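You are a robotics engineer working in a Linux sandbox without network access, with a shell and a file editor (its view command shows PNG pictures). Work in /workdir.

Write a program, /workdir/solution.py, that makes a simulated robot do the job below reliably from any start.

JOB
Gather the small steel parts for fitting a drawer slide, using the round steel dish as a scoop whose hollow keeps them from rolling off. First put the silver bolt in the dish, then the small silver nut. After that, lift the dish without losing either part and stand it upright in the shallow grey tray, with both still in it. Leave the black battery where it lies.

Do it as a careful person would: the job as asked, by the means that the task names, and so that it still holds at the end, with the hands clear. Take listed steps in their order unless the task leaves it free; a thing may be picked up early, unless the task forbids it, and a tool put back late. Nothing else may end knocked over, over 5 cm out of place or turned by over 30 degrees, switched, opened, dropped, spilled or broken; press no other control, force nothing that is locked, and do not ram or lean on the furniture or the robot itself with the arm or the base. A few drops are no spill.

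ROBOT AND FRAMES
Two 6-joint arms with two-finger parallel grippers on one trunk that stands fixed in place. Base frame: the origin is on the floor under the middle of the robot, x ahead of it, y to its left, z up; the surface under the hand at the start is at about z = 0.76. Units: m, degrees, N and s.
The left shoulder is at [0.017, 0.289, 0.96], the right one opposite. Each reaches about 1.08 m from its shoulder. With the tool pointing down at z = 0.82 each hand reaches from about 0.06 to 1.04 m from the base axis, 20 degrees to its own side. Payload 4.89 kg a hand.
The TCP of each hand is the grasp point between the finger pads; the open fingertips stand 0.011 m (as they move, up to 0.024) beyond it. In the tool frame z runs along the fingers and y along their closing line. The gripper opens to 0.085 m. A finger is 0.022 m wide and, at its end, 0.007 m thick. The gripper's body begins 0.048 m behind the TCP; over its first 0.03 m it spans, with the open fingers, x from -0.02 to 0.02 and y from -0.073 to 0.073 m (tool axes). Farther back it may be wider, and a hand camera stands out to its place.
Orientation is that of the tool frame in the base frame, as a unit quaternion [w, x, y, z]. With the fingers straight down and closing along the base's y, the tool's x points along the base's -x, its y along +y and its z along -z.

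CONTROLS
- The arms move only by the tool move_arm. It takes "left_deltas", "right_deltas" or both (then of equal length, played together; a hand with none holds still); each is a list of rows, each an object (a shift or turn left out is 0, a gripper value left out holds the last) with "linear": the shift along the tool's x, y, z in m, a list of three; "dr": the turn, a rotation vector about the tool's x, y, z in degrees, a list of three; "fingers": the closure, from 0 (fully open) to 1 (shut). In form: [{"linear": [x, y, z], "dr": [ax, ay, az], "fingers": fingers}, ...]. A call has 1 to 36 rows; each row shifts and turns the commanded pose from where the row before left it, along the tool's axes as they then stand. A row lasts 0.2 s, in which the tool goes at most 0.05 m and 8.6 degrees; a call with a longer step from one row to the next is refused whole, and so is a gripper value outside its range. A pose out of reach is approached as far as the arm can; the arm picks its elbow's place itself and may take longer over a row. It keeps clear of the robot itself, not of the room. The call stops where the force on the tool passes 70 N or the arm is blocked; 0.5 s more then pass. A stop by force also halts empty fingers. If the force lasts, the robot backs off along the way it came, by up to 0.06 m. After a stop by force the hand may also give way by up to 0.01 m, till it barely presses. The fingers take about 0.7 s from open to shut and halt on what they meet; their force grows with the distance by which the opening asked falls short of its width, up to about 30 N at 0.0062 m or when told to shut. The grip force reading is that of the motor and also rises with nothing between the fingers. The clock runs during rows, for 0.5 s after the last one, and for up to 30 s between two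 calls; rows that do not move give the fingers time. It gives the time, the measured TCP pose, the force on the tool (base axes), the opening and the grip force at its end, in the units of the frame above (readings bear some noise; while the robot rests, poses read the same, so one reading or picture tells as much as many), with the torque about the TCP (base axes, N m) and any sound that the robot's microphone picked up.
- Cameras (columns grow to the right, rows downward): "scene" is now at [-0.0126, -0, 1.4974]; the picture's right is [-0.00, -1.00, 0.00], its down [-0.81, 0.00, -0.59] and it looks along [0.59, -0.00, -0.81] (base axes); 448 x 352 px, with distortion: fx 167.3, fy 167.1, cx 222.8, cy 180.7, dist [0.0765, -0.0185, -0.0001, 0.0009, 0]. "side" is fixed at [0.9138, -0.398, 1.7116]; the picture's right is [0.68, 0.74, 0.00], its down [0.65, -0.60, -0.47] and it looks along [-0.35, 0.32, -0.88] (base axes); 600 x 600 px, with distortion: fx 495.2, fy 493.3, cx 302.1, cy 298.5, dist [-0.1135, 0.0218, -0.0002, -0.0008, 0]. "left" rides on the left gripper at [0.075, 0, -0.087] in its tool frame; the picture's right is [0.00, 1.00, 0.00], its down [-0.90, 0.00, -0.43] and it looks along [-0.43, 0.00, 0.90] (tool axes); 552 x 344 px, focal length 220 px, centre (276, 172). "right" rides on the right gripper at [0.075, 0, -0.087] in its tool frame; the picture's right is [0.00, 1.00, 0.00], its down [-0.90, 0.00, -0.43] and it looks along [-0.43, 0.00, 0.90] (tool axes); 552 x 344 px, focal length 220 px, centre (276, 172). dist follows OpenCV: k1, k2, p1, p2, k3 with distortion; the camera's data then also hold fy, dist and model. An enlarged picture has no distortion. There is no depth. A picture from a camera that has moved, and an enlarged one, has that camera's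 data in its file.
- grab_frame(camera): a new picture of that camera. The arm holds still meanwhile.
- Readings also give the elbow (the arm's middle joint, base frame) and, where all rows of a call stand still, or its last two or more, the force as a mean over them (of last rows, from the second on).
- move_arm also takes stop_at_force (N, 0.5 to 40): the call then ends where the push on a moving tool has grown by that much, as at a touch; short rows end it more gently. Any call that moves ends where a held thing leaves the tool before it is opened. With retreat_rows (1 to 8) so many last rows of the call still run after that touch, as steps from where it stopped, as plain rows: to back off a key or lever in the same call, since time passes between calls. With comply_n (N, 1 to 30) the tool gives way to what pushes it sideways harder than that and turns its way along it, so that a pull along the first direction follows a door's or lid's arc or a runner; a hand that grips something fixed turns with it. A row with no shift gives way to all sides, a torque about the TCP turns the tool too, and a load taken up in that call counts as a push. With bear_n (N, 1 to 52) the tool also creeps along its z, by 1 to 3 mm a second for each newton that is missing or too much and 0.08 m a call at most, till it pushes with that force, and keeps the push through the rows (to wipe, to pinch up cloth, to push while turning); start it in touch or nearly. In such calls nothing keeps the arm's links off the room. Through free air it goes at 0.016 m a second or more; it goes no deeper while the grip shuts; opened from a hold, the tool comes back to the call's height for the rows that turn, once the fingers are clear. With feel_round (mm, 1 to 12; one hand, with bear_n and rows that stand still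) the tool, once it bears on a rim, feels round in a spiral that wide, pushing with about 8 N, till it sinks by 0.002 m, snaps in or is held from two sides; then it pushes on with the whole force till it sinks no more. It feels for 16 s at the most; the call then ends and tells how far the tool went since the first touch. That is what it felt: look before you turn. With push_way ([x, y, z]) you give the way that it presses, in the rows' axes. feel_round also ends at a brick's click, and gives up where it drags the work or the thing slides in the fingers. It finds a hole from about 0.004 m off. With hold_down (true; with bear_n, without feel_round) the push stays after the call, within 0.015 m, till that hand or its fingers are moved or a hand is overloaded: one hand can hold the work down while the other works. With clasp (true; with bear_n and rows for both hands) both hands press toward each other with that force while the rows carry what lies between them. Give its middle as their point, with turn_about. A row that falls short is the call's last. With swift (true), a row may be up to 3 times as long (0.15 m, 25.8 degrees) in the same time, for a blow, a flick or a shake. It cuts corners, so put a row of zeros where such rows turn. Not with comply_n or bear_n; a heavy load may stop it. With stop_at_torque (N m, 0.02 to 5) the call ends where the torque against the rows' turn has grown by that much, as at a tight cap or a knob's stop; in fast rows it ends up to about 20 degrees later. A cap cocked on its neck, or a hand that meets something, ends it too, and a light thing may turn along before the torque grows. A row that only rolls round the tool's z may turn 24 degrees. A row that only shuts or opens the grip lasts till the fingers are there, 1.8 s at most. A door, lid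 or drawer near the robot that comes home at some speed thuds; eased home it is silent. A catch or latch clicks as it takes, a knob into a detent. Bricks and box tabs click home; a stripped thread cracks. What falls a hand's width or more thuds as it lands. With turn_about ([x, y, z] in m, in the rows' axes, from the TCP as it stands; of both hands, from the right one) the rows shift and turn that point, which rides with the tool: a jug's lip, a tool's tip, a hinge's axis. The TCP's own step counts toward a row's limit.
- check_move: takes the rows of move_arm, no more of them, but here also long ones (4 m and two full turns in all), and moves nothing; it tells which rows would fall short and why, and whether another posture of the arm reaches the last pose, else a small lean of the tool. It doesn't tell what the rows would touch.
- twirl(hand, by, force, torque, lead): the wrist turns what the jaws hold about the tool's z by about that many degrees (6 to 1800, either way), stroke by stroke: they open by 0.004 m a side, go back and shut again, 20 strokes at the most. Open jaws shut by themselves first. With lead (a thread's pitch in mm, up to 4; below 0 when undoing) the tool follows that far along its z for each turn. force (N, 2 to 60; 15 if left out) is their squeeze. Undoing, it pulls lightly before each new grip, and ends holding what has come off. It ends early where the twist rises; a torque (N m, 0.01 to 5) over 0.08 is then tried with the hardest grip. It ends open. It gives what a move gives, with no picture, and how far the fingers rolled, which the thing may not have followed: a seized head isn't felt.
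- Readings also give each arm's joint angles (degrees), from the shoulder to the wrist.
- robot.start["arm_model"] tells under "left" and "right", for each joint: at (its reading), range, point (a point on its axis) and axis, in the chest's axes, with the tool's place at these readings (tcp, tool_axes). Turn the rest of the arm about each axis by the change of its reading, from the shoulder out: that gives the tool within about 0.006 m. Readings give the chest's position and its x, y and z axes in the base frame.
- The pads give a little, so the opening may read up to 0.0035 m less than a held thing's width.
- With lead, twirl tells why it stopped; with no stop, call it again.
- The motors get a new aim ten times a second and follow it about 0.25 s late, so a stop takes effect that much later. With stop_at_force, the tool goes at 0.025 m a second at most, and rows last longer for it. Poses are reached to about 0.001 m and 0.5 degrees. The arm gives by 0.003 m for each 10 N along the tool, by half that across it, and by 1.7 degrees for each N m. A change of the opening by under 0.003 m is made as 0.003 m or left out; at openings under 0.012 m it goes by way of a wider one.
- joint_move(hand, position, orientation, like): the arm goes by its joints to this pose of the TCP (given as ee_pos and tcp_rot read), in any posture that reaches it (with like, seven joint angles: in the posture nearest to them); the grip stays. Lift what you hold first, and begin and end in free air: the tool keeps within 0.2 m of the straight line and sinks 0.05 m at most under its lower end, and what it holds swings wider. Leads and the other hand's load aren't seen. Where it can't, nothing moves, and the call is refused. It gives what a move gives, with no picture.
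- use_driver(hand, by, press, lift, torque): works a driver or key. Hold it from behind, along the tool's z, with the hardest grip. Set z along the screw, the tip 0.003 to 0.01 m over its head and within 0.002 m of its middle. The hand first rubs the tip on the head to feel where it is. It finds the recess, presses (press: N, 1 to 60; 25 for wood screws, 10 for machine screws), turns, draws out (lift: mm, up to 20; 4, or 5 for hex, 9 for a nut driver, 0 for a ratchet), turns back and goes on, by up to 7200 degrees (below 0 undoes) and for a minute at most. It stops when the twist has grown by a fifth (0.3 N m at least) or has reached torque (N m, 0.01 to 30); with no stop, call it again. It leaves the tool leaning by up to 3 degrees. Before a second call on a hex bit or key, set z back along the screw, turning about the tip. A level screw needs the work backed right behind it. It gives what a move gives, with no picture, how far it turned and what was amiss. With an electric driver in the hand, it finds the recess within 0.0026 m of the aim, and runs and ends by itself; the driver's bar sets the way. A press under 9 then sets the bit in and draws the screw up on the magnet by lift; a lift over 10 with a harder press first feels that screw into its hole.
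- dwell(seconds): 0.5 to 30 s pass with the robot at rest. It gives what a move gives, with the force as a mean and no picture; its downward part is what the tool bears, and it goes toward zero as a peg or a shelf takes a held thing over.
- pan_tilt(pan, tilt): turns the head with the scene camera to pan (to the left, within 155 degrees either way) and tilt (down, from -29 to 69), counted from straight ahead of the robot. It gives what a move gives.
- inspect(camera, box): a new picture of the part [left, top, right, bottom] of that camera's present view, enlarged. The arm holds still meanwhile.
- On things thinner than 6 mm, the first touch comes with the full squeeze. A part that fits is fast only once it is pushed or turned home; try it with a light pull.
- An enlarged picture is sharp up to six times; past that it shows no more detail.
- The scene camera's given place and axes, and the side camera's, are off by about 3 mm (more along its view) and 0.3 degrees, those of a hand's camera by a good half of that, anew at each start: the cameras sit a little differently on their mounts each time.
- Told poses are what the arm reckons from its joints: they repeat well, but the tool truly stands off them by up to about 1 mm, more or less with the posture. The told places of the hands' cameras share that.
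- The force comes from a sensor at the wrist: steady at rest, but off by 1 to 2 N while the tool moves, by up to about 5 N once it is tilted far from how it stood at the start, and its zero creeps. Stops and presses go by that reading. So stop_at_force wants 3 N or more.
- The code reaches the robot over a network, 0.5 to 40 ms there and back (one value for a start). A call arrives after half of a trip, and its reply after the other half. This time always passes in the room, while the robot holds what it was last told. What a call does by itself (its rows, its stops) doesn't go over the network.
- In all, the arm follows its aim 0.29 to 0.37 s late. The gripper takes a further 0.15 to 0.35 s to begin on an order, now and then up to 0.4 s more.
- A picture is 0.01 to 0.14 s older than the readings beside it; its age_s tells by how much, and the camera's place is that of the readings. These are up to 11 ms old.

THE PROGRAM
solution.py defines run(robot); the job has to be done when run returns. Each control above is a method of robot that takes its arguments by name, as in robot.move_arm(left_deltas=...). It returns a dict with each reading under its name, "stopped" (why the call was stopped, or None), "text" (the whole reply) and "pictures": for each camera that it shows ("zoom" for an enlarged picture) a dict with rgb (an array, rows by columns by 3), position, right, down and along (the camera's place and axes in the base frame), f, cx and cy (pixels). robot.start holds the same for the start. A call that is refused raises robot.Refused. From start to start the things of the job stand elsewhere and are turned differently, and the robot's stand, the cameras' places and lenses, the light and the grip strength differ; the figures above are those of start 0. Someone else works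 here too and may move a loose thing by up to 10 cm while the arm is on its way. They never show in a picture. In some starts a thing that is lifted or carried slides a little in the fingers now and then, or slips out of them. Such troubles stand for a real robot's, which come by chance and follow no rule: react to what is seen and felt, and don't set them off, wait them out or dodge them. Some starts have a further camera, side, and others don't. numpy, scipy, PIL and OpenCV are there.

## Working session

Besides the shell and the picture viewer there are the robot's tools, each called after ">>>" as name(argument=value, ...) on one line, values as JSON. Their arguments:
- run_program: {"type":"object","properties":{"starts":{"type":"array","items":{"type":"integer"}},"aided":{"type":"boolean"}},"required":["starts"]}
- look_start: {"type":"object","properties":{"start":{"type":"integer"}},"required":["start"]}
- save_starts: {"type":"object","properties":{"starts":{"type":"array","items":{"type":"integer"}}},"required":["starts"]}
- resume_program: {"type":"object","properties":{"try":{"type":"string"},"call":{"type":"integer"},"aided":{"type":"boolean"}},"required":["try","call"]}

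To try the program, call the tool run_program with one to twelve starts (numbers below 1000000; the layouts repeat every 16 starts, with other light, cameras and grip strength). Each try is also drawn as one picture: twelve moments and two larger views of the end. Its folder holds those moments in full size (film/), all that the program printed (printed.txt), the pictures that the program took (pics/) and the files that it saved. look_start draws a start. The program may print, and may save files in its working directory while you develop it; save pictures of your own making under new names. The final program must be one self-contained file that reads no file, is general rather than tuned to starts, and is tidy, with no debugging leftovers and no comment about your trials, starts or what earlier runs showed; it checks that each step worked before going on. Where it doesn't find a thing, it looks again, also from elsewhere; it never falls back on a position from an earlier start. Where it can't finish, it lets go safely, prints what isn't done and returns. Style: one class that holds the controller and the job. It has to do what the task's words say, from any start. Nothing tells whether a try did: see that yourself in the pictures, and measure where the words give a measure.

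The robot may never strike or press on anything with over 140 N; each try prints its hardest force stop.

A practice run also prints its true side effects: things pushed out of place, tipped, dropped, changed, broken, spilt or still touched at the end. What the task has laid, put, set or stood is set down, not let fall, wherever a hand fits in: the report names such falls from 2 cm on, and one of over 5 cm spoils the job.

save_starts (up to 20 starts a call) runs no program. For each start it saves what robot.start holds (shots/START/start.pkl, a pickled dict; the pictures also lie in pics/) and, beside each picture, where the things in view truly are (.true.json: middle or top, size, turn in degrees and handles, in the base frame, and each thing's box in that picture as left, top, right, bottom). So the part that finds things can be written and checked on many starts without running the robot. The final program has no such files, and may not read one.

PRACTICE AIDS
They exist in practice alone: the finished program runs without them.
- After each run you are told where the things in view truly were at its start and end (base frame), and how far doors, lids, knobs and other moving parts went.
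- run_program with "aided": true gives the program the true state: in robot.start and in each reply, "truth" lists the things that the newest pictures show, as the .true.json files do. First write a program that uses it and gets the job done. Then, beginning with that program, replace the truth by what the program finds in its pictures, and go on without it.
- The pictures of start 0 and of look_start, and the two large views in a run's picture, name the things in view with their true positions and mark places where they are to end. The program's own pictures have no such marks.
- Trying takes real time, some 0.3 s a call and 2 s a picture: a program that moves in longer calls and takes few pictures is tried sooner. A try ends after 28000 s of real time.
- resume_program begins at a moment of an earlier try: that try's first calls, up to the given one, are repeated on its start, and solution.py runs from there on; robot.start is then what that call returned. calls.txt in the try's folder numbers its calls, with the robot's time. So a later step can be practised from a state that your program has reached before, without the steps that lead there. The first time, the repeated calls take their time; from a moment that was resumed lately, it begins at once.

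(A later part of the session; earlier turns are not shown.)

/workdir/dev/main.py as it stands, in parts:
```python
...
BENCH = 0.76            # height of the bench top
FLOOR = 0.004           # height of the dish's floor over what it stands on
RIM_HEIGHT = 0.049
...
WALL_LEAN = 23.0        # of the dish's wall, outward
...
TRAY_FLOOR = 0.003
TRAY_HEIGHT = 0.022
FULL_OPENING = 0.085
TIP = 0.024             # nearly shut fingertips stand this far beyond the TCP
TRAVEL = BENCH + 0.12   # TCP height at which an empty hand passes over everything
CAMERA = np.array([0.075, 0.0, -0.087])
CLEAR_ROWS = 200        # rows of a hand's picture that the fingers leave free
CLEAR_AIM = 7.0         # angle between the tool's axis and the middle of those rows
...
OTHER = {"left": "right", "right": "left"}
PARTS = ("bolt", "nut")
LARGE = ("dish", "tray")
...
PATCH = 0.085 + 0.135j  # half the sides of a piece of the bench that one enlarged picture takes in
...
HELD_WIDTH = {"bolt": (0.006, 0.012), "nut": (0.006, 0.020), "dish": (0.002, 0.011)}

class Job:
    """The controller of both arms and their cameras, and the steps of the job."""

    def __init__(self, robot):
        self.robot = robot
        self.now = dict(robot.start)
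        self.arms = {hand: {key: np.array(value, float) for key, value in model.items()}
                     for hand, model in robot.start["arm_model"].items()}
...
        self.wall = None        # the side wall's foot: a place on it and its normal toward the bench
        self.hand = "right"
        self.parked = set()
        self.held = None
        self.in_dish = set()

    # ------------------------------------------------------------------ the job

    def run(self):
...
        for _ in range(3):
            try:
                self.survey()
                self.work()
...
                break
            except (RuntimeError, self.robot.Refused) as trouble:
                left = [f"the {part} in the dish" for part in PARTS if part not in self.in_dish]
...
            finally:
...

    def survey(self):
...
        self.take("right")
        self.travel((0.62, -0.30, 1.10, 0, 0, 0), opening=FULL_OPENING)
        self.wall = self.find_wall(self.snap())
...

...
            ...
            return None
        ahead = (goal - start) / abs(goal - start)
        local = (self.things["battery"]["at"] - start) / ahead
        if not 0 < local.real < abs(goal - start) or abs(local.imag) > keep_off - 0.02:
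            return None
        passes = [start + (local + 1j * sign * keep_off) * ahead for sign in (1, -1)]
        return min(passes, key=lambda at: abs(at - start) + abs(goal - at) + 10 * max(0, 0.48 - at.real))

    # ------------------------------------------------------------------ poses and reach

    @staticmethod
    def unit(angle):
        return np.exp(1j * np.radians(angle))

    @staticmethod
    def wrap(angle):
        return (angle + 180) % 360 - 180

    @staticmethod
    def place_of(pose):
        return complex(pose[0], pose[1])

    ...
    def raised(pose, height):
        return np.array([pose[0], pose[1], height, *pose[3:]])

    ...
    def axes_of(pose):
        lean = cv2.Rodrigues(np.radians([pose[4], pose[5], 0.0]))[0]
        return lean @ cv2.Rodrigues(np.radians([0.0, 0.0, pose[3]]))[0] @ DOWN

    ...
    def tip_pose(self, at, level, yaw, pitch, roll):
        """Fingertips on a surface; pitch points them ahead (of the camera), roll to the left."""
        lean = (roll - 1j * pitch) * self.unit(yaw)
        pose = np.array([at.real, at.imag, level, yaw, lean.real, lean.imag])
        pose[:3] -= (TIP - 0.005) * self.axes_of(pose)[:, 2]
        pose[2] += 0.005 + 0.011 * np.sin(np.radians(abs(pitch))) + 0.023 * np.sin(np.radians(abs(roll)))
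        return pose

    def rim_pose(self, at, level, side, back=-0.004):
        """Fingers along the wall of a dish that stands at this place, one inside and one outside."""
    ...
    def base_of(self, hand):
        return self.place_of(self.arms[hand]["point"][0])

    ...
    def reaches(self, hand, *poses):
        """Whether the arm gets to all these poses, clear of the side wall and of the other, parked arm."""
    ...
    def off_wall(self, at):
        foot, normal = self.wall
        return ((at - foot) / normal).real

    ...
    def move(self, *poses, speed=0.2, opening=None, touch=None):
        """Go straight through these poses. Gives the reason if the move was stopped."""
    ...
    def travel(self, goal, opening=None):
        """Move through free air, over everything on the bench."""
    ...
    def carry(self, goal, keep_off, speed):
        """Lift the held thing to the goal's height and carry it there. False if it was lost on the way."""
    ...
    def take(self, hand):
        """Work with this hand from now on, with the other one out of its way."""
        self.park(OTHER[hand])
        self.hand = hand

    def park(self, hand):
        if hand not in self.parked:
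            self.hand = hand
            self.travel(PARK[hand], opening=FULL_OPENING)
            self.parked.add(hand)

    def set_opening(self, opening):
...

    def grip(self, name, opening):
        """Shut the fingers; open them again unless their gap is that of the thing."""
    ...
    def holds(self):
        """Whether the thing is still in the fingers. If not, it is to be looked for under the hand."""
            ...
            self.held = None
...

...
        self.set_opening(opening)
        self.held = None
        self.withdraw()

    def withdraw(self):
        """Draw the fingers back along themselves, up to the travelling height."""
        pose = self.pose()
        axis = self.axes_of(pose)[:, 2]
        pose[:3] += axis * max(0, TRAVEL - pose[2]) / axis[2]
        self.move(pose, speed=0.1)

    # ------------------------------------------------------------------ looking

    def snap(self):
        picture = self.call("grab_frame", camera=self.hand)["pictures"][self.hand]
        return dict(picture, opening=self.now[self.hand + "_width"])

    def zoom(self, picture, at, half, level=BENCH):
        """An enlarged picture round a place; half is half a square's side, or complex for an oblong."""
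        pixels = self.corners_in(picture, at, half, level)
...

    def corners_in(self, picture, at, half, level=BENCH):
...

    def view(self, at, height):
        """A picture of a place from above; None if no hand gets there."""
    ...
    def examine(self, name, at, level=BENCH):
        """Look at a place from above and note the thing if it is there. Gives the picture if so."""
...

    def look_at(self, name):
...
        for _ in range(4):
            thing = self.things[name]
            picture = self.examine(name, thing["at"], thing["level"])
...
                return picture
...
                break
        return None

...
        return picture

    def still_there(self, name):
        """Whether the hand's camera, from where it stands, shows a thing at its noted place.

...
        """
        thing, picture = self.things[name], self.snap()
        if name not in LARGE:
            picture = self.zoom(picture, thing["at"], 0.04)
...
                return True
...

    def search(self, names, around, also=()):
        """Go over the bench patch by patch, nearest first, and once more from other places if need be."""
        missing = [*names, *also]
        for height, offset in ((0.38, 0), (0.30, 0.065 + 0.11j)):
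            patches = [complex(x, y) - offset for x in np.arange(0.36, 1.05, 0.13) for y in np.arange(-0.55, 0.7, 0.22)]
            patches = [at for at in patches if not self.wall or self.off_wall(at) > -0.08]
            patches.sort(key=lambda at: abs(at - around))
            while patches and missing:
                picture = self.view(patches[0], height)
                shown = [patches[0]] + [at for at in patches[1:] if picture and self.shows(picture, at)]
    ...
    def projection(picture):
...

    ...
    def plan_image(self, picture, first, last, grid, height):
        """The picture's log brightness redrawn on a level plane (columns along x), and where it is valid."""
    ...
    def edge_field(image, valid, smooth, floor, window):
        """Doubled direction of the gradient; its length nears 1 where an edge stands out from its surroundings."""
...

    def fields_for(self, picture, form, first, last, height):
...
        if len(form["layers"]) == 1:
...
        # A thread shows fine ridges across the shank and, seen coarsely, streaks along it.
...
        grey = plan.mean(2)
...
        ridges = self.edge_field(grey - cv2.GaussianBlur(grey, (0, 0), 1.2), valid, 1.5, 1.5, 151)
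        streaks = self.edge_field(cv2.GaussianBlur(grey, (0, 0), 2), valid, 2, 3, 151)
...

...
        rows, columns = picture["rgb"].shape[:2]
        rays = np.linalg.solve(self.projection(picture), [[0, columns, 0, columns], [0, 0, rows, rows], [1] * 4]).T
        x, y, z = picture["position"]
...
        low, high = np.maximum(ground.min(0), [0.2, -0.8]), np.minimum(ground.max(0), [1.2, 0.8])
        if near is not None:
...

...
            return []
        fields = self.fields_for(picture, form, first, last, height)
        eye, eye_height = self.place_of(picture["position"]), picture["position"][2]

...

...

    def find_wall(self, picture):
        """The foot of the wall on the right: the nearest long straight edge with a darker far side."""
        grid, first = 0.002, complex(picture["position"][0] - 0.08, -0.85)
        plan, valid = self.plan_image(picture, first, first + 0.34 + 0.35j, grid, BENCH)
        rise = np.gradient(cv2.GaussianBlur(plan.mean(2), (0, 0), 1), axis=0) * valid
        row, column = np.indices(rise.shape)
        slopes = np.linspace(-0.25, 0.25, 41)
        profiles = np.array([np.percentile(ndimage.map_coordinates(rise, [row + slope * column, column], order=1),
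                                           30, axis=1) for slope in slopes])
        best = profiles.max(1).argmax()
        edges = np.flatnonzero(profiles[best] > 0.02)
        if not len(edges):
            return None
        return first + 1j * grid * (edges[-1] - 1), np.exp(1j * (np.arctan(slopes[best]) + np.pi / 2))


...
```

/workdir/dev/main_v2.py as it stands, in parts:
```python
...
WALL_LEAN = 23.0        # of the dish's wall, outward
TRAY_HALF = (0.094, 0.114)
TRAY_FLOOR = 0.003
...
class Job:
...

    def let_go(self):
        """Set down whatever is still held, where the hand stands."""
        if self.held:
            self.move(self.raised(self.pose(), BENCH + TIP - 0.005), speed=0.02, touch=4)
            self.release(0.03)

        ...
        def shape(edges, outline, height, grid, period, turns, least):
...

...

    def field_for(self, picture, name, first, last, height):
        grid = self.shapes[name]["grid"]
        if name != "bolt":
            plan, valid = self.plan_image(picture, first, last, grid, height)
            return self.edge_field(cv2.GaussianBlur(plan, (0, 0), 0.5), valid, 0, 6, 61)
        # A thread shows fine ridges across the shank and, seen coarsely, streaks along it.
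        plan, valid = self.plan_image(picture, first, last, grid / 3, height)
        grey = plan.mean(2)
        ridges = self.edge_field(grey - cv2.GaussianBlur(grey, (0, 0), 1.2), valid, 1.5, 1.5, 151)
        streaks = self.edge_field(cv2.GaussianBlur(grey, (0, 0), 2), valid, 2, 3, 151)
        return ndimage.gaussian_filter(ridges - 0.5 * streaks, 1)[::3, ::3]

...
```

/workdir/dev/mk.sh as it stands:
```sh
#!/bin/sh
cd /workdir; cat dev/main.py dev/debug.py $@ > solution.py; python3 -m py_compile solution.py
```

```bash
cd /workdir && python3 - <<'E'
s = open('dev/main_v2.py').read()
a = s.index('    def __init__(self, robot):'); b = s.index('    # ------------------------------------------------------------------ poses and reach')
s = s[:a] + '''    def __init__(self, robot):
        self.robot = robot
        self.now = dict(robot.start)
        self.arms = {hand: {key: np.array(value, float) for key, value in model.items()}
                     for hand, model in robot.start["arm_model"].items()}
        self.forms = self.make_forms()
        self.things = {}        # name: at, yaw, form and level (the height of what it lies on)
        self.doubted = {}       # name: where a look from the side last failed to show it
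        self.wall = None        # the side wall's foot: a place on it and its normal toward the bench
        self.hand = "right"
        self.parked = set()
        self.held = None
        self.in_dish = set()

    # ------------------------------------------------------------------ the job

    def run(self):
        """Work until the pictures show the job done, making a fresh start if a step can't be finished."""
        for _ in range(3):
            try:
                self.survey()
                self.work()
                outcome = "Done: the dish stands in the tray with the bolt and the nut in it."
                break
            except (RuntimeError, self.robot.Refused) as trouble:
                left = [f"the {part} in the dish" for part in PARTS if part not in self.in_dish]
                outcome = f"Not done: {', '.join(left + ['the dish in the tray'])} ({trouble})."
            finally:
                self.stand_clear()
        print(outcome)

    def survey(self):
        """Find the side wall and every thing that hasn't been seen yet."""
        self.take("right")
        self.travel((0.62, -0.30, 1.10, 0, 0, 0), opening=FULL_OPENING)
        self.wall = self.find_wall(self.snap())
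        needed = [name for name in LARGE + PARTS if name not in self.things]
        if not self.search(needed, 0.6 - 0.2j, also=[] if "battery" in self.things else ["battery"]):
            raise RuntimeError("not found: " + ", ".join(name for name in needed if name not in self.things))

    def work(self):
        """Each round begins with a look into the dish, and does the first step that isn't done."""
        for _ in range(14):
            self.look_into_dish()
            missing = [part for part in PARTS if part not in self.in_dish]
            if missing:
                if self.pick(missing[0]):
                    self.lay_in_dish(missing[0])
            elif not self.dish_stands_in_tray():
                self.carry_dish(self.things["tray"]["at"], BENCH + TRAY_FLOOR)
            else:
                return
        raise RuntimeError("too many attempts failed")

    def look_into_dish(self):
        """Find the dish afresh and note which parts lie in it. One that should but doesn't show is looked for."""
        picture = self.find("dish")
        dish = self.things["dish"]
        level = dish["level"] + FLOOR
        close = self.zoom(picture, dish["at"], 0.055, level)
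        seen = {part for part in PARTS if self.note(close, part, dish["at"], 0.045, level, least=0.85)}
        expected, self.in_dish = self.in_dish, seen
        for part in sorted(expected - seen):
            self.things[part]["at"] = dish["at"]
            if self.look_at(part) and self.lies_in_dish(part):
                self.in_dish.add(part)

    def lies_in_dish(self, part):
        return abs(self.things[part]["at"] - self.things["dish"]["at"]) < 0.048

    def dish_stands_in_tray(self):
        self.find("tray")
        dish, tray = self.things["dish"], self.things["tray"]
        off = (dish["at"] - tray["at"]) / self.unit(tray["yaw"])
        return abs(off.real) < TRAY_HALF[0] - 0.06 and abs(off.imag) < TRAY_HALF[1] - 0.06

    def pick(self, part):
        """Take a part off the bench. False if it isn't in the fingers afterwards."""
        if not self.look_at(part):
            self.shift_dish(part)
            self.find(part)
        if self.lies_in_dish(part):
            self.in_dish.add(part)
            return False
        hand, grasp = self.plan_grasp(part)
        if self.room("dish", self.things[part]["at"], grasp[3], PART_OPENING) < 0:
            self.shift_dish(part)
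            return False
        self.take(hand)
        self.travel(self.raised(grasp, grasp[2] + 0.025), opening=PART_OPENING)
        if not self.still_there(part):
            return False
        self.move(self.raised(grasp, grasp[2] + 0.008), speed=0.05, touch=4)
        self.move(self.raised(grasp, grasp[2] - 0.006), speed=0.012, touch=4)
        if abs(self.pose()[2] - grasp[2]) > 0.005:
            return False
        self.move(self.raised(self.pose(), self.pose()[2] + 0.0015))
        return self.grip(part, PART_OPENING)

    def lay_in_dish(self, part):
        """Carry the held part just over the rim, lower it till it touches the dish's floor, and let go."""
        for _ in range(4):
            level = self.things["dish"]["level"]
            spot = self.plan_spot(part)
            if not self.carry(self.raised(spot, level + RIM_HEIGHT + TIP + 0.012), keep_off=0.07, speed=0.12):
                return
            if self.still_there("dish"):
                self.move(self.raised(spot, spot[2] + 0.018), speed=0.06)
                self.move(self.raised(spot, spot[2] - 0.006), speed=0.015, touch=3)
                if not self.holds():
                    return
                if self.pose()[2] < spot[2] + 0.015:
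                    self.release(max(0.016, self.now[self.hand + "_width"] + 0.008))
                    self.things[part].update(at=self.place_of(spot), level=level + FLOOR)
                    self.in_dish.add(part)
                    return
            self.find("dish")
            if not self.holds():
                return
        raise RuntimeError(f"the {part} could not be set down in the dish")

    def shift_dish(self, part):
        """Move the dish aside from a part that lies too near it or may be hidden under its rim."""
        self.carry_dish(self.plan_free_place(part), BENCH)

    def carry_dish(self, at, level):
        """Take the dish by its wall and stand it at this place, or back at its old one if that isn't as it was."""
        dish = self.things["dish"]
        hand, side, end_side = self.plan_dish_carry(at)
        self.take(hand)
        self.travel(self.rim_pose(dish["at"], dish["level"], side, back=0.04), opening=RIM_OPENING)
        if not self.still_there("dish"):
            return
        blocked = self.move(self.rim_pose(dish["at"], dish["level"], side), speed=0.02, touch=4)
        if blocked or not self.grip("dish", RIM_OPENING):
            self.withdraw()
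            return
        for at, level, side, slack in ((at, level, end_side, 0.012), (dish["at"], dish["level"], side, 1)):
            goal = self.rim_pose(at, level, side)
            if not self.carry(self.raised(goal, goal[2] + BENCH - level + TRAY_HEIGHT + 0.013), 0.15, speed=0.10):
                return
            if level > BENCH and slack < 1 and not self.still_there("tray"):
                continue
            self.move(self.raised(goal, goal[2] - 0.006), speed=0.015, touch=4)
            if not self.holds():
                return
            if self.pose()[2] < goal[2] + slack:
                self.release(RIM_OPENING)
                dish.update(at=at, level=level)
                return

    def stand_clear(self):
        """Set down whatever is still held, where the hand stands, and take the hand away."""
        try:
            if self.holds():
                self.move(self.raised(self.pose(), BENCH + TIP - 0.005), speed=0.02, touch=4)
                self.things[self.held].update(at=self.place_of(self.pose()), level=BENCH)
                self.release(RIM_OPENING)
            self.park(self.hand)
        except (RuntimeError, self.robot.Refused) as trouble:
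            print(f"The hand could not be withdrawn ({trouble}).")

    # ------------------------------------------------------------------ planning

    def plan_grasp(self, part):
        """The hand and the pose that take a part with the most room for the fingers."""
        thing = self.things[part]
        for hand in self.hands_for(thing["at"], self.things["dish"]["at"]):
            options = []
            for turn, shift in thing["form"]["grips"]:
                yaw = self.wrap(thing["yaw"] + turn)
                at = thing["at"] + shift * self.unit(thing["yaw"])
                cost = self.crowding(part, at, yaw, PART_OPENING) + 500 * abs(shift) + 0.04 * abs(yaw)
                options += [(cost + abs(pitch) + 3 * abs(roll), (at, thing["level"], yaw, pitch, roll))
                            for pitch, roll in product((0, -10, 10, -20, 20), (0, -7, 7, -14, 14))]
            for _, option in sorted(options, key=lambda option: option[0]):
                pose = self.tip_pose(*option)
                if self.reaches(hand, pose, self.raised(pose, TRAVEL)):
                    return hand, pose
        raise RuntimeError(f"the {part} is out of reach")

    def plan_spot(self, part):
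        """The pose that lays the held part on the dish's floor, leaving room for the other part."""
        dish, now = self.things["dish"], self.pose()[3]
        options = []
        for turn, aside in product(range(-165, 180, 15), ASIDE[part]):
            yaw = self.wrap(now + turn)
            at = dish["at"] + aside * self.unit(yaw)
            cost = self.crowding(part, at, yaw, 0.024) + 300 * abs(aside) + 0.03 * abs(yaw - now) + 0.02 * abs(yaw)
            options += [(cost + abs(pitch), (at, dish["level"] + FLOOR, yaw, pitch, 0))
                        for pitch in (0, -10, 10, -20, 20)]
        for _, option in sorted(options, key=lambda option: option[0]):
            pose = self.tip_pose(*option)
            if self.reaches(self.hand, pose, self.raised(pose, TRAVEL)):
                return pose
        raise RuntimeError("the dish is out of reach")

    def plan_dish_carry(self, goal):
        """The hand that carries the dish to a place, and its yaw and side of the rim at either end."""
        start = self.things["dish"]["at"]
        for hand in self.hands_for(start, goal):
            options = []
            for sign, yaw in product((1, -1), range(-120, 121, 15)):
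                outward = 1j * sign * self.unit(yaw)
                crowding = self.crowding("dish", start + 0.075 * outward, yaw, 0.024)
                for end_yaw in range(-120, 121, 15):
                    wrists = (start + 0.15 * outward, goal + 0.15j * sign * self.unit(end_yaw))
                    cost = (crowding + sum(500 * (abs(at - self.base_of(hand)) - 0.6) ** 2 for at in wrists)
                            + 0.1 * abs(yaw - end_yaw) + 0.03 * (abs(yaw) + abs(end_yaw)))
                    options.append((cost, (yaw, sign), (end_yaw, sign)))
            for _, side, end_side in sorted(options)[:200]:
                if self.reaches(hand, self.rim_pose(start, BENCH, side), self.rim_pose(start, BENCH, side, back=0.08),
                                self.rim_pose(goal, BENCH, end_side), self.rim_pose(goal, BENCH, end_side, back=0.08)):
                    return hand, side, end_side
        raise RuntimeError("no hand reaches both the dish and its goal")

    def plan_free_place(self, part):
        """A place near the dish's own, on the open bench, that leaves room round the parts."""
        dish = self.things["dish"]["at"]
        others = np.hstack([self.outline(name) for name in self.things if name not in self.in_dish | {"dish"}])

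        def cost(at):
            tight = [0.10 - abs(others - at).min(), 0.14 - abs(self.things[part]["at"] - at),
                     abs(at.real - 0.63) - 0.15, 0.25 - self.off_wall(at) if self.wall else 0]
            return abs(at - dish) + 10 * np.maximum(tight, 0).sum()

        return min((dish + distance * self.unit(angle) for distance in (0.08, 0.12, 0.16, 0.2)
                    for angle in range(0, 360, 15)), key=cost)

    def plan_view(self, at, height):
        """The hand and the pose from which a place is seen most nearly from above; None if there is none."""
        hands = [self.hand] if self.held else [self.hand, OTHER[self.hand]]
        options = []
        for hand, yaw, pitch, roll in product(hands, (0, -40, 40), (0, 12, 24), (0, -12, 12, -24, 24)):
            pose = self.tip_pose(0, 0, yaw, pitch, roll)
            axes = self.axes_of(pose)
            ray = axes @ [-np.sin(np.radians(CLEAR_AIM)), 0, np.cos(np.radians(CLEAR_AIM))]
            pose[:3] = np.array([at.real, at.imag, BENCH]) - height * ray - axes @ CAMERA
            options.append((pitch + abs(roll) + 0.7 * abs(yaw) + 20 * (hand != self.hand), hand, pose))
        for _, hand, pose in sorted(options, key=lambda option: option[0]):
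            if pose[2] > TRAVEL - 0.01 and self.reaches(hand, pose):
                return hand, pose
        return None

    def hands_for(self, *places):
        return sorted(OTHER, key=lambda hand: max(abs(at - self.base_of(hand)) for at in places))

    def outline(self, name):
        thing = self.things[name]
        return thing["at"] + thing["form"]["outline"] * self.unit(thing["yaw"])

    def room(self, name, at, yaw, opening):
        """Gap between a thing and fingers that stand at this place; they are wider at the height of the rim."""
        local = (self.outline(name) - at) / self.unit(yaw)
        half = (0.018, opening / 2 + 0.022) if name == "dish" else (0.011, opening / 2 + 0.008)
        return np.maximum(abs(local.real) - half[0], abs(local.imag) - half[1]).min()

    def crowding(self, target, at, yaw, opening):
        """A cost for fingers that stand close to anything but their target."""
        return 6000 * max(0, 0.008 - min(self.room(name, at, yaw, opening) for name in self.things if name != target))

    def detour(self, start, goal, keep_off):
        """A place to pass so that a load isn't carried over the battery; None if the straight way will do."""
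        if "battery" not in self.things or abs(goal - start) < 0.05:
            return None
        ahead = (goal - start) / abs(goal - start)
        local = (self.things["battery"]["at"] - start) / ahead
        if not 0 < local.real < abs(goal - start) or abs(local.imag) > keep_off - 0.02:
            return None
        passes = [start + (local + 1j * sign * keep_off) * ahead for sign in (1, -1)]
        return min(passes, key=lambda at: abs(at - start) + abs(goal - at) + 10 * max(0, 0.48 - at.real))

''' + s[b:]

s = s.replace('''HELD_WIDTH =''', '''PART_OPENING = 0.032
RIM_OPENING = 0.026
ASIDE = {"bolt": (0.007j, -0.007j), "nut": (0.012, -0.012, 0.016, -0.016, 0.02, -0.02)}     # of the dish's middle
HELD_WIDTH =''').replace('TRAY_HALF = (0.094, 0.114)', 'TRAY_HALF = (0.098, 0.118)')
a = s.index('    def release(self'); b = s.index('    def withdraw(self):')
s = s[:a] + '''    def release(self, opening):
        self.set_opening(opening)
        self.held = None
        self.withdraw()

''' + s[b:]
a = s.index('    def let_go(self):'); b = s.index('    # ------------------------------------------------------------------ looking')
s = s[:a] + s[b:]

a = s.index('    def look_at(self, name):'); b = s.index('    @staticmethod\n    def projection')
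s = s[:a] + '''    def look_at(self, name):
        """Measure a thing's place afresh from above, searching if it has gone. Gives the picture, or None."""
        for _ in range(4):
            thing = self.things[name]
            picture = self.examine(name, thing["at"], thing["level"])
            if picture and abs(self.things[name]["at"] - thing["at"]) < 0.02:
                return picture
            if not picture and not self.search([name], thing["at"]):
                break
        return None

    def find(self, name):
        picture = self.look_at(name)
        if not picture:
            raise RuntimeError(f"the {name} could not be found")
        return picture

    def still_there(self, name):
        """Whether the hand's camera, from where it stands, shows a thing at its noted place.

        If it didn't before, and the thing was then found there from above, that finding holds.
        """
        thing, picture = self.things[name], self.snap()
        if name not in LARGE:
            picture = self.zoom(picture, thing["at"], 0.04)
        for share, seen in self.match(picture, thing["form"], thing["at"], 0.1, thing["level"], yaw=thing["yaw"]):
            if share > 0.4 and abs(seen["at"] - thing["at"]) < 0.012:
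                return True
        before, self.doubted[name] = self.doubted.get(name, np.inf), thing["at"]
        return abs(before - thing["at"]) < 0.004

    def search(self, names, around, also=()):
        """Go over the bench patch by patch, nearest first, and once more from other places if need be."""
        missing = [*names, *also]
        for height, offset in ((0.38, 0), (0.30, 0.065 + 0.11j)):
            patches = [complex(x, y) - offset for x in np.arange(0.36, 1.05, 0.13) for y in np.arange(-0.55, 0.7, 0.22)]
            patches = [at for at in patches if not self.wall or self.off_wall(at) > -0.08]
            patches.sort(key=lambda at: abs(at - around))
            while patches and missing:
                picture = self.view(patches[0], height)
                shown = [patches[0]] + [at for at in patches[1:] if picture and self.shows(picture, at)]
                patches = [at for at in patches if at not in shown]
                for name, at in self.leads(picture, shown, missing) if picture else ():
                    if name in missing and self.examine(name, at):
                        missing.remove(name)
            missing = [name for name in missing if name in names]
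        return not missing

    def shows(self, picture, at):
        """Whether a patch lies in the part of the picture that is free and seen steeply enough."""
        pixels = self.corners_in(picture, at, PATCH)
        return (abs(pixels[:, 0] - picture["cx"]) < 180).all() and (abs(pixels[:, 1] - CLEAR_ROWS / 2) < 110).all()

    def leads(self, picture, patches, names):
        """The places in a picture that are worth a closer look for these things, the likeliest first."""
        enlarged = [self.zoom(picture, at, PATCH) for at in patches] if set(names) - set(LARGE) else []
        leads = [(share, name, seen["at"]) for name in names for source in ([picture] if name in LARGE else enlarged)
                 for share, seen in self.candidates(source, name) if share > 0.75]
        return [lead[1:] for lead in sorted(leads, key=lambda lead: -lead[0])]

    def note(self, picture, name, near, reach, level, least=1.0):
        """Note where a thing is, if the picture shows it well enough."""
        for share, seen in self.candidates(picture, name, near, reach, level):
            if share > least:
                self.things[name] = seen
                return True
        return False

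    def candidates(self, picture, name, near=None, reach=None, level=BENCH):
        """Matches of a thing's forms, best first. The bolt's head and the battery's end aren't taken for the nut."""
        forms = self.forms[name] if name in self.things else self.forms[name][:1]
        found = [match for form in forms for match in self.match(picture, form, near, reach, level, count=3)]
        for other in {"bolt", "battery"} & set(self.things) if name == "nut" else ():
            axis = self.things[other]["at"] + np.linspace(-0.026, 0.026, 27) * self.unit(self.things[other]["yaw"])
            found = [(share, seen) for share, seen in found if share > 1.3 or abs(axis - seen["at"]).min() > 0.007]
        return sorted(found, key=lambda match: -match[0])

    # ------------------------------------------------------------------ picture analysis

    @staticmethod
    def make_forms():
        """The forms that each thing shows from above: as it lies, and for the nut also as it stands on edge.

        Edges are rows of points, doubled normals (weighted) and heights. A grip is a turn and a shift along the
        thing. A match counts from the score "least" on.
        """
        def line(start, end, height, weight=1.0):
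            count = int(abs(end - start) / 0.0005) + 1
            points = start + (end - start) * (np.arange(count) + 0.5) / count
            normal = -weight * ((end - start) / abs(end - start)) ** 2
            return np.array([points, np.full(count, normal), np.full(count, height)])

        def across(x, half, height, weight=1.0):
            return line(x - 1j * half, x + 1j * half, height, weight)

        def polygon(corners, height, weight=1.0):
            return np.hstack([line(start, end, height, weight) for start, end in zip(corners, np.roll(corners, -1))])

        def oblong(x, y, height, weight=1.0):
            return polygon(x * np.array([1, -1, -1, 1]) + 1j * y * np.array([1, 1, -1, -1]), height, weight)

        def ring(radius, height, weight=1.0):
            normals = np.exp(1j * np.arange(0, 2 * np.pi, 0.0005 / radius))
            return np.array([radius * normals, weight * normals ** 2, np.full(len(normals), height)])

        def form(*layers, grid, period, turns, least, grips=()):
            layers = [np.hstack(edges) for edges in layers]
            for layer in layers:
                layer[1] /= abs(layer[1]).sum() * len(layers)
            return {"layers": layers, "outline": layers[0][0][::4], "grid": grid, "least": least, "grips": grips,
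                    "yaws": np.linspace(0, period, turns, endpoint=False)}

        hexagon = polygon(0.0096 * np.exp(1j * np.pi / 3 * np.arange(6)), 0.007)
        flat = [hexagon, ring(0.0042, 0.007, 2), ring(0.0063, 0.007, -1)]
        on_edge = [oblong(0.0095, 0.004, 0.010), oblong(0.0045, 0.004, 0.016, 2)]
        shank = [line(-0.029 + 1j * y, 0.0225 + 1j * y, 0.008) for y in (-0.005, 0.005)]
        ends = [across(-0.029, 0.004, 0.008, 2), across(0.0225, 0.009, 0.013, 2), across(0.029, 0.009, 0.013, 2)]
        thread = [across(x, 0.0045, 0.011) for x in np.arange(-0.028, 0.021, 0.001)]
        cell = [line(-0.025 + 1j * y, 0.025 + 1j * y, 0.007) for y in (-0.007, 0.007)]
        bands = [across(x, 0.005, 0.011, 3) for x in (-0.024, 0.013, 0.024)]
        rim = [ring(0.0645, RIM_HEIGHT), ring(0.060, RIM_HEIGHT)]
        walls = [oblong(*TRAY_HALF, TRAY_HEIGHT - 0.001), oblong(*TRAY_HALF, TRAY_FLOOR - 0.001)]
        return {
            "nut": [form(flat, grid=0.0005, period=60, turns=4, least=0.38, grips=[*product(range(0, 360, 60), [0])]),
                    form(on_edge, grid=0.0005, period=180, turns=12, least=0.46, grips=[(0, 0), (180, 0)])],
            "bolt": [form(shank + ends, thread, grid=0.0012, period=360, turns=60, least=0.34,
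                          grips=[*product((0, 180), (0, -0.008, 0.008))])],
            "battery": [form(cell + bands, grid=0.001, period=360, turns=60, least=0.57)],
            "dish": [form(rim, grid=0.0012, period=360, turns=1, least=0.36)],
            "tray": [form(walls, grid=0.002, period=180, turns=90, least=0.42)],
        }

''' + s[b:]

a = s.index('    def field_for(self'); b = s.index('    def find_wall(self')
s = s[:a] + '''    def fields_for(self, picture, form, first, last, height):
        """An edge field for each layer of a form: one for its outline and, for the bolt, one for its thread."""
        if len(form["layers"]) == 1:
            plan, valid = self.plan_image(picture, first, last, form["grid"], height)
            return [self.edge_field(cv2.GaussianBlur(plan, (0, 0), 0.5), valid, 0, 6, 61)]
        # A thread shows fine ridges across the shank and, seen coarsely, streaks along it.
        plan, valid = self.plan_image(picture, first, last, form["grid"] / 3, height)
        grey = plan.mean(2)
        edges = self.edge_field(cv2.GaussianBlur(plan, (0, 0), 1.2), valid, 0, 6, 151)
        ridges = self.edge_field(grey - cv2.GaussianBlur(grey, (0, 0), 1.2), valid, 1.5, 1.5, 151)
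        streaks = self.edge_field(cv2.GaussianBlur(grey, (0, 0), 2), valid, 2, 3, 151)
        return [ndimage.gaussian_filter(field, 1)[::3, ::3] for field in (edges, ridges - 0.5 * streaks)]

    def region(self, picture, height, near, reach):
        """Two corners of the part of the bench that a picture shows, within reach of a place if one is given."""
        rows, columns = picture["rgb"].shape[:2]
        rays = np.linalg.solve(self.projection(picture), [[0, columns, 0, columns], [0, 0, rows, rows], [1] * 4]).T
        x, y, z = picture["position"]
        ground = [x, y] + rays[:, :2] * (height - z) / np.minimum(rays[:, 2:], -0.3)
        low, high = np.maximum(ground.min(0), [0.2, -0.8]), np.minimum(ground.max(0), [1.2, 0.8])
        if near is not None:
            low = np.maximum(low, [near.real - reach, near.imag - reach])
            high = np.minimum(high, [near.real + reach, near.imag + reach])
        return complex(*low), complex(*high)

    def match(self, picture, form, near=None, reach=None, level=BENCH, count=1, yaw=None):
        """The likeliest places of a form in a picture, each with its score as a share of the least that counts."""
        grid, radius = form["grid"], 1.2 * abs(form["outline"]).max()
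        height = level + form["layers"][0][2].real.mean()
        first, last = self.region(picture, height, near, reach and reach + radius)
        if min((last - first).real, (last - first).imag) < radius:
            return []
        fields = self.fields_for(picture, form, first, last, height)
        eye, eye_height = self.place_of(picture["position"]), picture["position"][2]

        def drawn(at, yaw):
            """Each layer's points, in cells from this place, and normals, as the camera sees them on the plan."""
            turn = self.unit(yaw)
            return [(((at + points * turn - eye) * (eye_height - height) / (eye_height - level - heights.real)
                      + eye - at) / grid, normals * turn ** 2) for points, normals, heights in form["layers"]]

        def unpack(guess):
            return first + grid * complex(guess[0], guess[1]), np.degrees(guess[2] * grid / radius)

        def misfit(guess):
            edges = [ndimage.map_coordinates(field, [points.imag + guess[1], points.real + guess[0]], order=1)
                     * np.conj(normals) for field, (points, normals) in zip(fields, drawn(*unpack(guess)))]
            return -np.concatenate(edges).real.sum()

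        yaws = form["yaws"] if yaw is None else [yaw]
        middle = (first + last) / 2 if near is None else near
        scores, best = self.correlate(fields, [drawn(middle, yaw) for yaw in yaws], int(radius / grid))
        if near is not None:
            row, column = np.indices(scores.shape)
            scores[abs(first + grid * (column + 1j * row) - near) > reach] = -1
        found = []
        while len(found) < count and scores.max() > 0:
            row, column = np.unravel_index(scores.argmax(), scores.shape)
            guess = np.array([column, row, np.radians(yaws[best[row, column]]) * radius / grid])
            fit = optimize.minimize(misfit, guess, method="Nelder-Mead", options={
                "initial_simplex": guess + np.eye(4, 3, -1), "xatol": 0.1, "fatol": 1e-3})
            at, yaw = unpack(fit.x)
            found.append((-fit.fun / form["least"], {"at": at, "yaw": yaw, "form": form, "level": level}))
            cv2.circle(scores, (int(column), int(row)), int(radius / grid), -1, -1)
        return found

    @staticmethod
    def correlate(fields, drawings, margin):
        """For each cell of the fields: the best score that any drawing has there, and which drawing that is."""
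        rows, columns = fields[0].shape
        size = [fft.next_fast_len(length + margin) for length in (rows, columns)]
        spectra = [fft.fft2(ndimage.gaussian_filter(field, 0.8), size) for field in fields]
        scores, best = np.full((rows, columns), -1, np.float32), np.zeros((rows, columns), int)
        for number, drawing in enumerate(drawings):
            total = 0
            for spectrum, (points, normals) in zip(spectra, drawing):
                cells, kernel = np.round(points), np.zeros(size, np.complex64)
                np.add.at(kernel, (cells.imag.astype(int) % size[0], cells.real.astype(int) % size[1]), normals)
                total = total + spectrum * np.conj(fft.fft2(kernel))
            score = fft.ifft2(total).real[:rows, :columns]
            best[score > scores] = number
            scores = np.maximum(scores, score).astype(np.float32)
        return scores, best

''' + s[b:]
open('dev/main.py', 'w').write(s)
E
cat > dev/debug.py <<'E'


# ---- development wrapper
import traceback, time as _time, json as _json
_log = open('log.txt', 'w')
def L(*a):
    print(*a, file=_log, flush=True)
def _f(v):
    if isinstance(v, (complex, np.complexfloating)): return '(%.4f,%.4f)' % (v.real, v.imag)
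    if isinstance(v, (float, np.floating)): return '%.3f' % v
    if isinstance(v, np.ndarray): return '[' + ' '.join(('%.4f' if i < 3 else '%.0f') % x for i, x in enumerate(v.ravel()[:8])) + ']'
    if isinstance(v, dict):
        if 'rgb' in v: return 'pic#%s' % v.get('n')
        if 'layers' in v: return v['tag']
        if 'form' in v: return '%s %s %.0f' % (v['form']['tag'], _f(v['at']), v['yaw'])
        return '{' + ','.join(f'{k}:{_f(x)}' for k, x in v.items()) + '}'
    if isinstance(v, (list, tuple)): return '(' + ', '.join(_f(x) for x in v) + ')'
    return str(v)
_depth = [0]; _n = [0]; _truth = {}
_mf = Job.make_forms
def _mf2():
    F = _mf()
    for k, fs in F.items():
        for i, f in enumerate(fs): f['tag'] = k if i == 0 else 'edge'
    return F
Job.make_forms = staticmethod(_mf2)
def _wrap(name, enter=False):
    f = getattr(Job, name)
    def g(self, *a, **k):
        if enter: L('  ' * _depth[0] + '>', name, _f(a), _f(k) if k else '', 't=%.1f' % self.now['t']); _depth[0] += 1
        try: r = f(self, *a, **k)
        except Exception as e:
            if enter: L('  ' * _depth[0] + 'EXC', repr(e))
            raise
        finally:
            if enter: _depth[0] -= 1
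        if not enter: L('  ' * _depth[0] + name, _f(a), '->', _f(r)[:170])
        elif r is not None: L('  ' * _depth[0] + '<', name, _f(r))
        return r
    setattr(Job, name, g)
for _name in dir(Job):
    if _name in ('survey', 'look_into_dish', 'pick', 'lay_in_dish', 'carry_dish', 'dish_stands_in_tray', 'search', 'look_at', 'stand_clear', 'shift_dish', 'stand_dish'): _wrap(_name, True)
    if _name in ('match', 'still_there', 'find_wall', 'plan_dish_carry', 'fit_rim', 'detour', 'plan_free_place', 'measure_rim'): _wrap(_name)
_call = Job.call
def _call2(self, control, **k):
    r = _call(self, control, **k); _n[0] += 1
    for p in r.get('pictures', {}).values(): p['n'] = _n[0]
    if control == 'move_arm':
        h = self.hand; rows = k[h + '_deltas']
        snd = [l[:80] for l in r['text'].split('\n') if 'sound' in l.lower() or 'thud' in l.lower() or 'heard' in l.lower()]
        L('  ' * _depth[0] + '#%d t=%.1f' % (_n[0], r['t']), h[0], len(rows), 'rows', _f(self.pose()), 'w', r[h + '_width'], 'F', r[h + '_force'], (r['stopped'] or '')[:75], *snd)
    for t in r.get('truth', []):
        if 'centre' in t and 'tilt' in t:
            v = (t['centre'], t['yaw'], t['tilt'])
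            if _truth.get(t['name']) != v: L('  ' * _depth[0] + '   TRUE', t['name'], *v)
            _truth[t['name']] = v
    return r
Job.call = _call2
_mlog = open('matches.jsonl', 'w')
_match = Job.match
def _match2(self, picture, form, near=None, reach=None, level=BENCH, count=1, yaw=None):
    r = _match(self, picture, form, near, reach, level, count, yaw)
    print(_json.dumps(dict(n=picture['n'], name=form['tag'], near=None if near is None else [near.real, near.imag], reach=reach, level=level, yaw=yaw, opening=picture.get('opening'), held=self.held,
        who=[f.name for f in traceback.extract_stack() if f.name in ('still_there', 'examine', 'leads', 'look_into_dish')][-1:], res=[(float(s), t['at'].real, t['at'].imag, float(t['yaw'])) for s, t in r], truth=_truth)), file=_mlog, flush=True)
    return r
Job.match = _match2
def run(robot):
    t0 = _time.process_time()
    Job(robot).run()
    L('cpu', _time.process_time() - t0)
E
sed -i "s/t = r\['truth'\].get(TN.get(r\['name'\], r\['name'\].split()\[0\]))/t = r['truth'].get(TN.get(r['name'], r['name'].replace('edge', 'nut')))\n        if t and r['name'] in ('nut', 'edge') and (abs(t[2] - 90) < 30) != (r['name'] == 'edge'): r['res'] = [q for q in r['res'] if np.hypot(q[1] - t[0][0], q[2] - t[0][1]) > 0.015]/" dev/sc.py
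sh dev/mk.sh; awk 'length > 120' dev/main.py; wc -l dev/main.py
```

```text
835 dev/main.py
```

>>> run_program(starts=[6,11,13,22,27,28,29,30,31,38,43,45], aided=true)

```text
start 6: the program ran to its end; ended at 167 s after 141 calls; force stops 0; side effects: none; picture: runs/011_start6/film.png
truly, at the start (base frame, m): bolt middle [0.581, -0.152, 0.769], turned 107.0 degrees; steel dish middle [0.383, -0.012, 0.784], turned 153.0 degrees; nut middle [0.781, -0.186, 0.764], turned -11.0 degrees; bench tray top [0.488, 0.415, 0.763], turned 177.0 degrees; bench tray middle [0.488, 0.415, 0.771], turned 177.0 degrees; old tape strip middle [0.573, -0.435, 0.763]; battery middle [0.769, 0.02, 0.767], turned -90.0 degrees
truly, at the end (base frame, m): bolt middle [0.496, 0.418, 0.776], turned 102.0 degrees; steel dish middle [0.487, 0.415, 0.787], turned 152.0 degrees; nut middle [0.47, 0.414, 0.775], turned 8.0 degrees; bench tray top [0.488, 0.415, 0.763], turned 177.0 degrees; bench tray middle [0.488, 0.415, 0.771], turned 177.0 degrees; old tape strip middle [0.573, -0.435, 0.763]
Done: the dish stands in the tray with the bolt and the nut in it.

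start 11: the program ran to its end; ended at 125 s after 107 calls; force stops 0; side effects: none; picture: runs/011_start11/film.png
truly, at the start (base frame, m): bolt middle [0.53, -0.285, 0.769], turned -54.0 degrees; steel dish middle [0.599, -0.132, 0.784], turned 98.0 degrees; nut middle [0.596, -0.414, 0.764], turned 170.0 degrees; bench tray top [0.799, 0.244, 0.763], turned -28.0 degrees; old tape strip middle [0.573, -0.535, 0.763]; bench tray middle [0.799, 0.244, 0.771], turned -28.0 degrees; battery middle [0.806, -0.08, 0.767], turned -90.0 degrees
truly, at the end (base frame, m): bolt middle [0.805, 0.247, 0.776], turned -57.0 degrees; steel dish middle [0.798, 0.241, 0.787], turned 96.0 degrees; nut middle [0.782, 0.226, 0.771], turned -145.0 degrees; bench tray top [0.799, 0.244, 0.763], turned -28.0 degrees
Done: the dish stands in the tray with the bolt and the nut in it.

start 13: the program ran to its end; ended at 138 s after 120 calls; force stops 0; side effects: none; picture: runs/011_start13/film.png
truly, at the start (base frame, m): bolt middle [0.631, -0.49, 0.769], turned -175.0 degrees; steel dish middle [0.462, -0.406, 0.784], turned -41.0 degrees; nut middle [0.633, -0.359, 0.764], turned 142.0 degrees; bench tray top [0.629, 0.082, 0.763], turned 41.0 degrees; old tape strip middle [0.573, -0.485, 0.763]; bench tray middle [0.629, 0.082, 0.771], turned 41.0 degrees
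truly, at the end (base frame, m): bolt middle [0.634, 0.091, 0.776], turned 119.0 degrees; steel dish middle [0.629, 0.082, 0.787], turned -104.0 degrees; nut middle [0.609, 0.079, 0.771], turned 151.0 degrees; bench tray top [0.629, 0.082, 0.763], turned 41.0 degrees
Done: the dish stands in the tray with the bolt and the nut in it.

start 22: the program ran to its end; ended at 138 s after 99 calls; force stops 0; side effects: none; picture: runs/011_start22/film.png
truly, at the start (base frame, m): bolt middle [0.581, -0.152, 0.769], turned 107.0 degrees; steel dish middle [0.383, -0.012, 0.784], turned 153.0 degrees; nut middle [0.781, -0.186, 0.764], turned -11.0 degrees; bench tray top [0.488, 0.415, 0.763], turned 177.0 degrees; bench tray middle [0.488, 0.415, 0.771], turned 177.0 degrees; battery middle [0.769, 0.02, 0.767], turned -90.0 degrees; old tape strip middle [0.573, -0.435, 0.763]
truly, at the end (base frame, m): bolt middle [0.494, 0.418, 0.776], turned 104.0 degrees; steel dish middle [0.487, 0.416, 0.787], turned 152.0 degrees; nut middle [0.468, 0.411, 0.771], turned 17.0 degrees; bench tray top [0.488, 0.415, 0.763], turned 177.0 degrees; bench tray middle [0.488, 0.415, 0.771], turned 177.0 degrees; old tape strip middle [0.573, -0.435, 0.763]
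Done: the dish stands in the tray with the bolt and the nut in it.

start 27: the program ran to its end; ended at 110 s after 88 calls; force stops 0; side effects: none; picture: runs/011_start27/film.png
truly, at the start (base frame, m): bolt middle [0.53, -0.285, 0.769], turned -54.0 degrees; steel dish middle [0.599, -0.132, 0.784], turned 98.0 degrees; nut middle [0.596, -0.414, 0.764], turned 170.0 degrees; bench tray top [0.799, 0.244, 0.763], turned -28.0 degrees; old tape strip middle [0.573, -0.535, 0.763]; bench tray middle [0.799, 0.244, 0.771], turned -28.0 degrees
truly, at the end (base frame, m): bolt middle [0.805, 0.247, 0.776], turned -58.0 degrees; steel dish middle [0.801, 0.243, 0.787], turned 97.0 degrees; nut middle [0.783, 0.23, 0.771], turned -149.0 degrees; bench tray top [0.799, 0.244, 0.763], turned -28.0 degrees
Done: the dish stands in the tray with the bolt and the nut in it.

start 28: the program ran to its end; ended at 168 s after 139 calls; force stops 0; side effects: none; picture: runs/011_start28/film.png
truly, at the start (base frame, m): bolt middle [0.438, -0.216, 0.769], turned 178.0 degrees; steel dish middle [0.617, -0.079, 0.784], turned -173.0 degrees; nut middle [0.802, -0.39, 0.764], turned 10.0 degrees; bench tray top [0.768, 0.218, 0.763], turned 118.0 degrees; old tape strip middle [0.673, -0.535, 0.763]; bench tray middle [0.768, 0.218, 0.771], turned 118.0 degrees
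truly, at the end (base frame, m): bolt middle [0.768, 0.226, 0.776], turned 175.0 degrees; steel dish middle [0.767, 0.216, 0.787], turned -176.0 degrees; nut middle [0.767, 0.202, 0.771], turned 86.0 degrees; bench tray top [0.768, 0.218, 0.763], turned 118.0 degrees
Done: the dish stands in the tray with the bolt and the nut in it.

start 29: the program ran to its end; ended at 154 s after 150 calls; force stops 0; side effects: none; picture: runs/011_start29/film.png
truly, at the start (base frame, m): bolt middle [0.631, -0.49, 0.769], turned -175.0 degrees; steel dish middle [0.462, -0.406, 0.784], turned -41.0 degrees; nut middle [0.633, -0.359, 0.764], turned 142.0 degrees; bench tray top [0.629, 0.082, 0.763], turned 41.0 degrees; old tape strip middle [0.573, -0.485, 0.763]; bench tray middle [0.629, 0.082, 0.771], turned 41.0 degrees; battery middle [0.68, -0.196, 0.767], turned -90.0 degrees
truly, at the end (base frame, m): bolt middle [0.636, 0.089, 0.776], turned 111.0 degrees; steel dish middle [0.627, 0.085, 0.787], turned -118.0 degrees; nut middle [0.609, 0.079, 0.771], turned 137.0 degrees; bench tray top [0.629, 0.082, 0.763], turned 41.0 degrees
Done: the dish stands in the tray with the bolt and the nut in it.

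start 30: the program ran to its end; ended at 143 s after 114 calls; force stops 0; side effects: none; picture: runs/011_start30/film.png
truly, at the start (base frame, m): bolt middle [0.485, -0.013, 0.769], turned -151.0 degrees; steel dish middle [0.724, -0.05, 0.784], turned 91.0 degrees; nut middle [0.499, -0.13, 0.764], turned 7.0 degrees; bench tray top [0.787, 0.413, 0.763], turned 47.0 degrees; battery middle [0.73, 0.096, 0.767], turned -90.0 degrees
truly, at the end (base frame, m): bolt middle [0.784, 0.417, 0.776], turned -147.0 degrees; steel dish middle [0.79, 0.41, 0.787], turned 93.0 degrees; nut middle [0.801, 0.396, 0.771], turned -51.0 degrees; bench tray top [0.787, 0.413, 0.763], turned 47.0 degrees
Done: the dish stands in the tray with the bolt and the nut in it.

start 31: the program ran to its end; ended at 139 s after 117 calls; force stops 0; side effects: none; picture: runs/011_start31/film.png
truly, at the start (base frame, m): bolt middle [0.486, 0.064, 0.769], turned 7.0 degrees; steel dish middle [0.619, 0.157, 0.784], turned 173.0 degrees; nut middle [0.578, -0.185, 0.764], turned 141.0 degrees; bench tray top [0.876, 0.25, 0.763], turned 107.0 degrees; battery middle [0.748, -0.03, 0.767], turned -90.0 degrees; old tape strip middle [0.673, -0.485, 0.763]
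truly, at the end (base frame, m): bolt middle [0.881, 0.259, 0.776], turned -23.0 degrees; steel dish middle [0.88, 0.252, 0.787], turned 143.0 degrees; nut middle [0.873, 0.233, 0.771], turned -174.0 degrees; bench tray top [0.876, 0.25, 0.763], turned 107.0 degrees
Done: the dish stands in the tray with the bolt and the nut in it.

start 38: the program ran to its end; ended at 129 s after 97 calls; force stops 0; side effects: none; picture: runs/011_start38/film.png
truly, at the start (base frame, m): bolt middle [0.581, -0.152, 0.769], turned 107.0 degrees; steel dish middle [0.383, -0.012, 0.784], turned 153.0 degrees; nut middle [0.781, -0.186, 0.764], turned -11.0 degrees; bench tray top [0.488, 0.415, 0.763], turned 177.0 degrees; old tape strip middle [0.573, -0.435, 0.763]; bench tray middle [0.488, 0.415, 0.771], turned 177.0 degrees; battery middle [0.769, 0.02, 0.767], turned -90.0 degrees
truly, at the end (base frame, m): bolt middle [0.494, 0.416, 0.776], turned 102.0 degrees; steel dish middle [0.488, 0.415, 0.787], turned 151.0 degrees; nut middle [0.47, 0.411, 0.771], turned 16.0 degrees; bench tray top [0.488, 0.415, 0.763], turned 177.0 degrees; bench tray middle [0.488, 0.415, 0.771], turned 177.0 degrees; old tape strip middle [0.573, -0.435, 0.763]
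Done: the dish stands in the tray with the bolt and the nut in it.

start 43: the program ran to its end; ended at 118 s after 94 calls; force stops 0; side effects: none; picture: runs/011_start43/film.png
truly, at the start (base frame, m): bolt middle [0.53, -0.285, 0.769], turned -54.0 degrees; steel dish middle [0.599, -0.132, 0.784], turned 98.0 degrees; nut middle [0.596, -0.414, 0.764], turned 170.0 degrees; bench tray top [0.799, 0.244, 0.763], turned -28.0 degrees; old tape strip middle [0.573, -0.535, 0.763]; bench tray middle [0.799, 0.244, 0.771], turned -28.0 degrees; battery middle [0.806, -0.08, 0.767], turned -90.0 degrees
truly, at the end (base frame, m): bolt middle [0.806, 0.249, 0.776], turned -55.0 degrees; steel dish middle [0.804, 0.245, 0.787], turned 97.0 degrees; nut middle [0.787, 0.234, 0.771], turned -146.0 degrees; bench tray top [0.799, 0.244, 0.763], turned -28.0 degrees
Done: the dish stands in the tray with the bolt and the nut in it.

start 45: the program ran to its end; ended at 151 s after 150 calls; force stops 0; side effects: none; picture: runs/011_start45/film.png
truly, at the start (base frame, m): bolt middle [0.631, -0.49, 0.769], turned -175.0 degrees; steel dish middle [0.462, -0.406, 0.784], turned -41.0 degrees; nut middle [0.633, -0.359, 0.764], turned 142.0 degrees; bench tray top [0.629, 0.082, 0.763], turned 41.0 degrees; bench tray middle [0.629, 0.082, 0.771], turned 41.0 degrees; battery middle [0.68, -0.196, 0.767], turned -90.0 degrees; old tape strip middle [0.573, -0.485, 0.763]
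truly, at the end (base frame, m): bolt middle [0.631, 0.095, 0.775], turned 122.0 degrees; steel dish middle [0.625, 0.083, 0.787], turned -85.0 degrees; nut middle [0.608, 0.084, 0.771], turned 141.0 degrees; bench tray top [0.629, 0.082, 0.763], turned 41.0 degrees
Done: the dish stands in the tray with the bolt and the nut in it.
```

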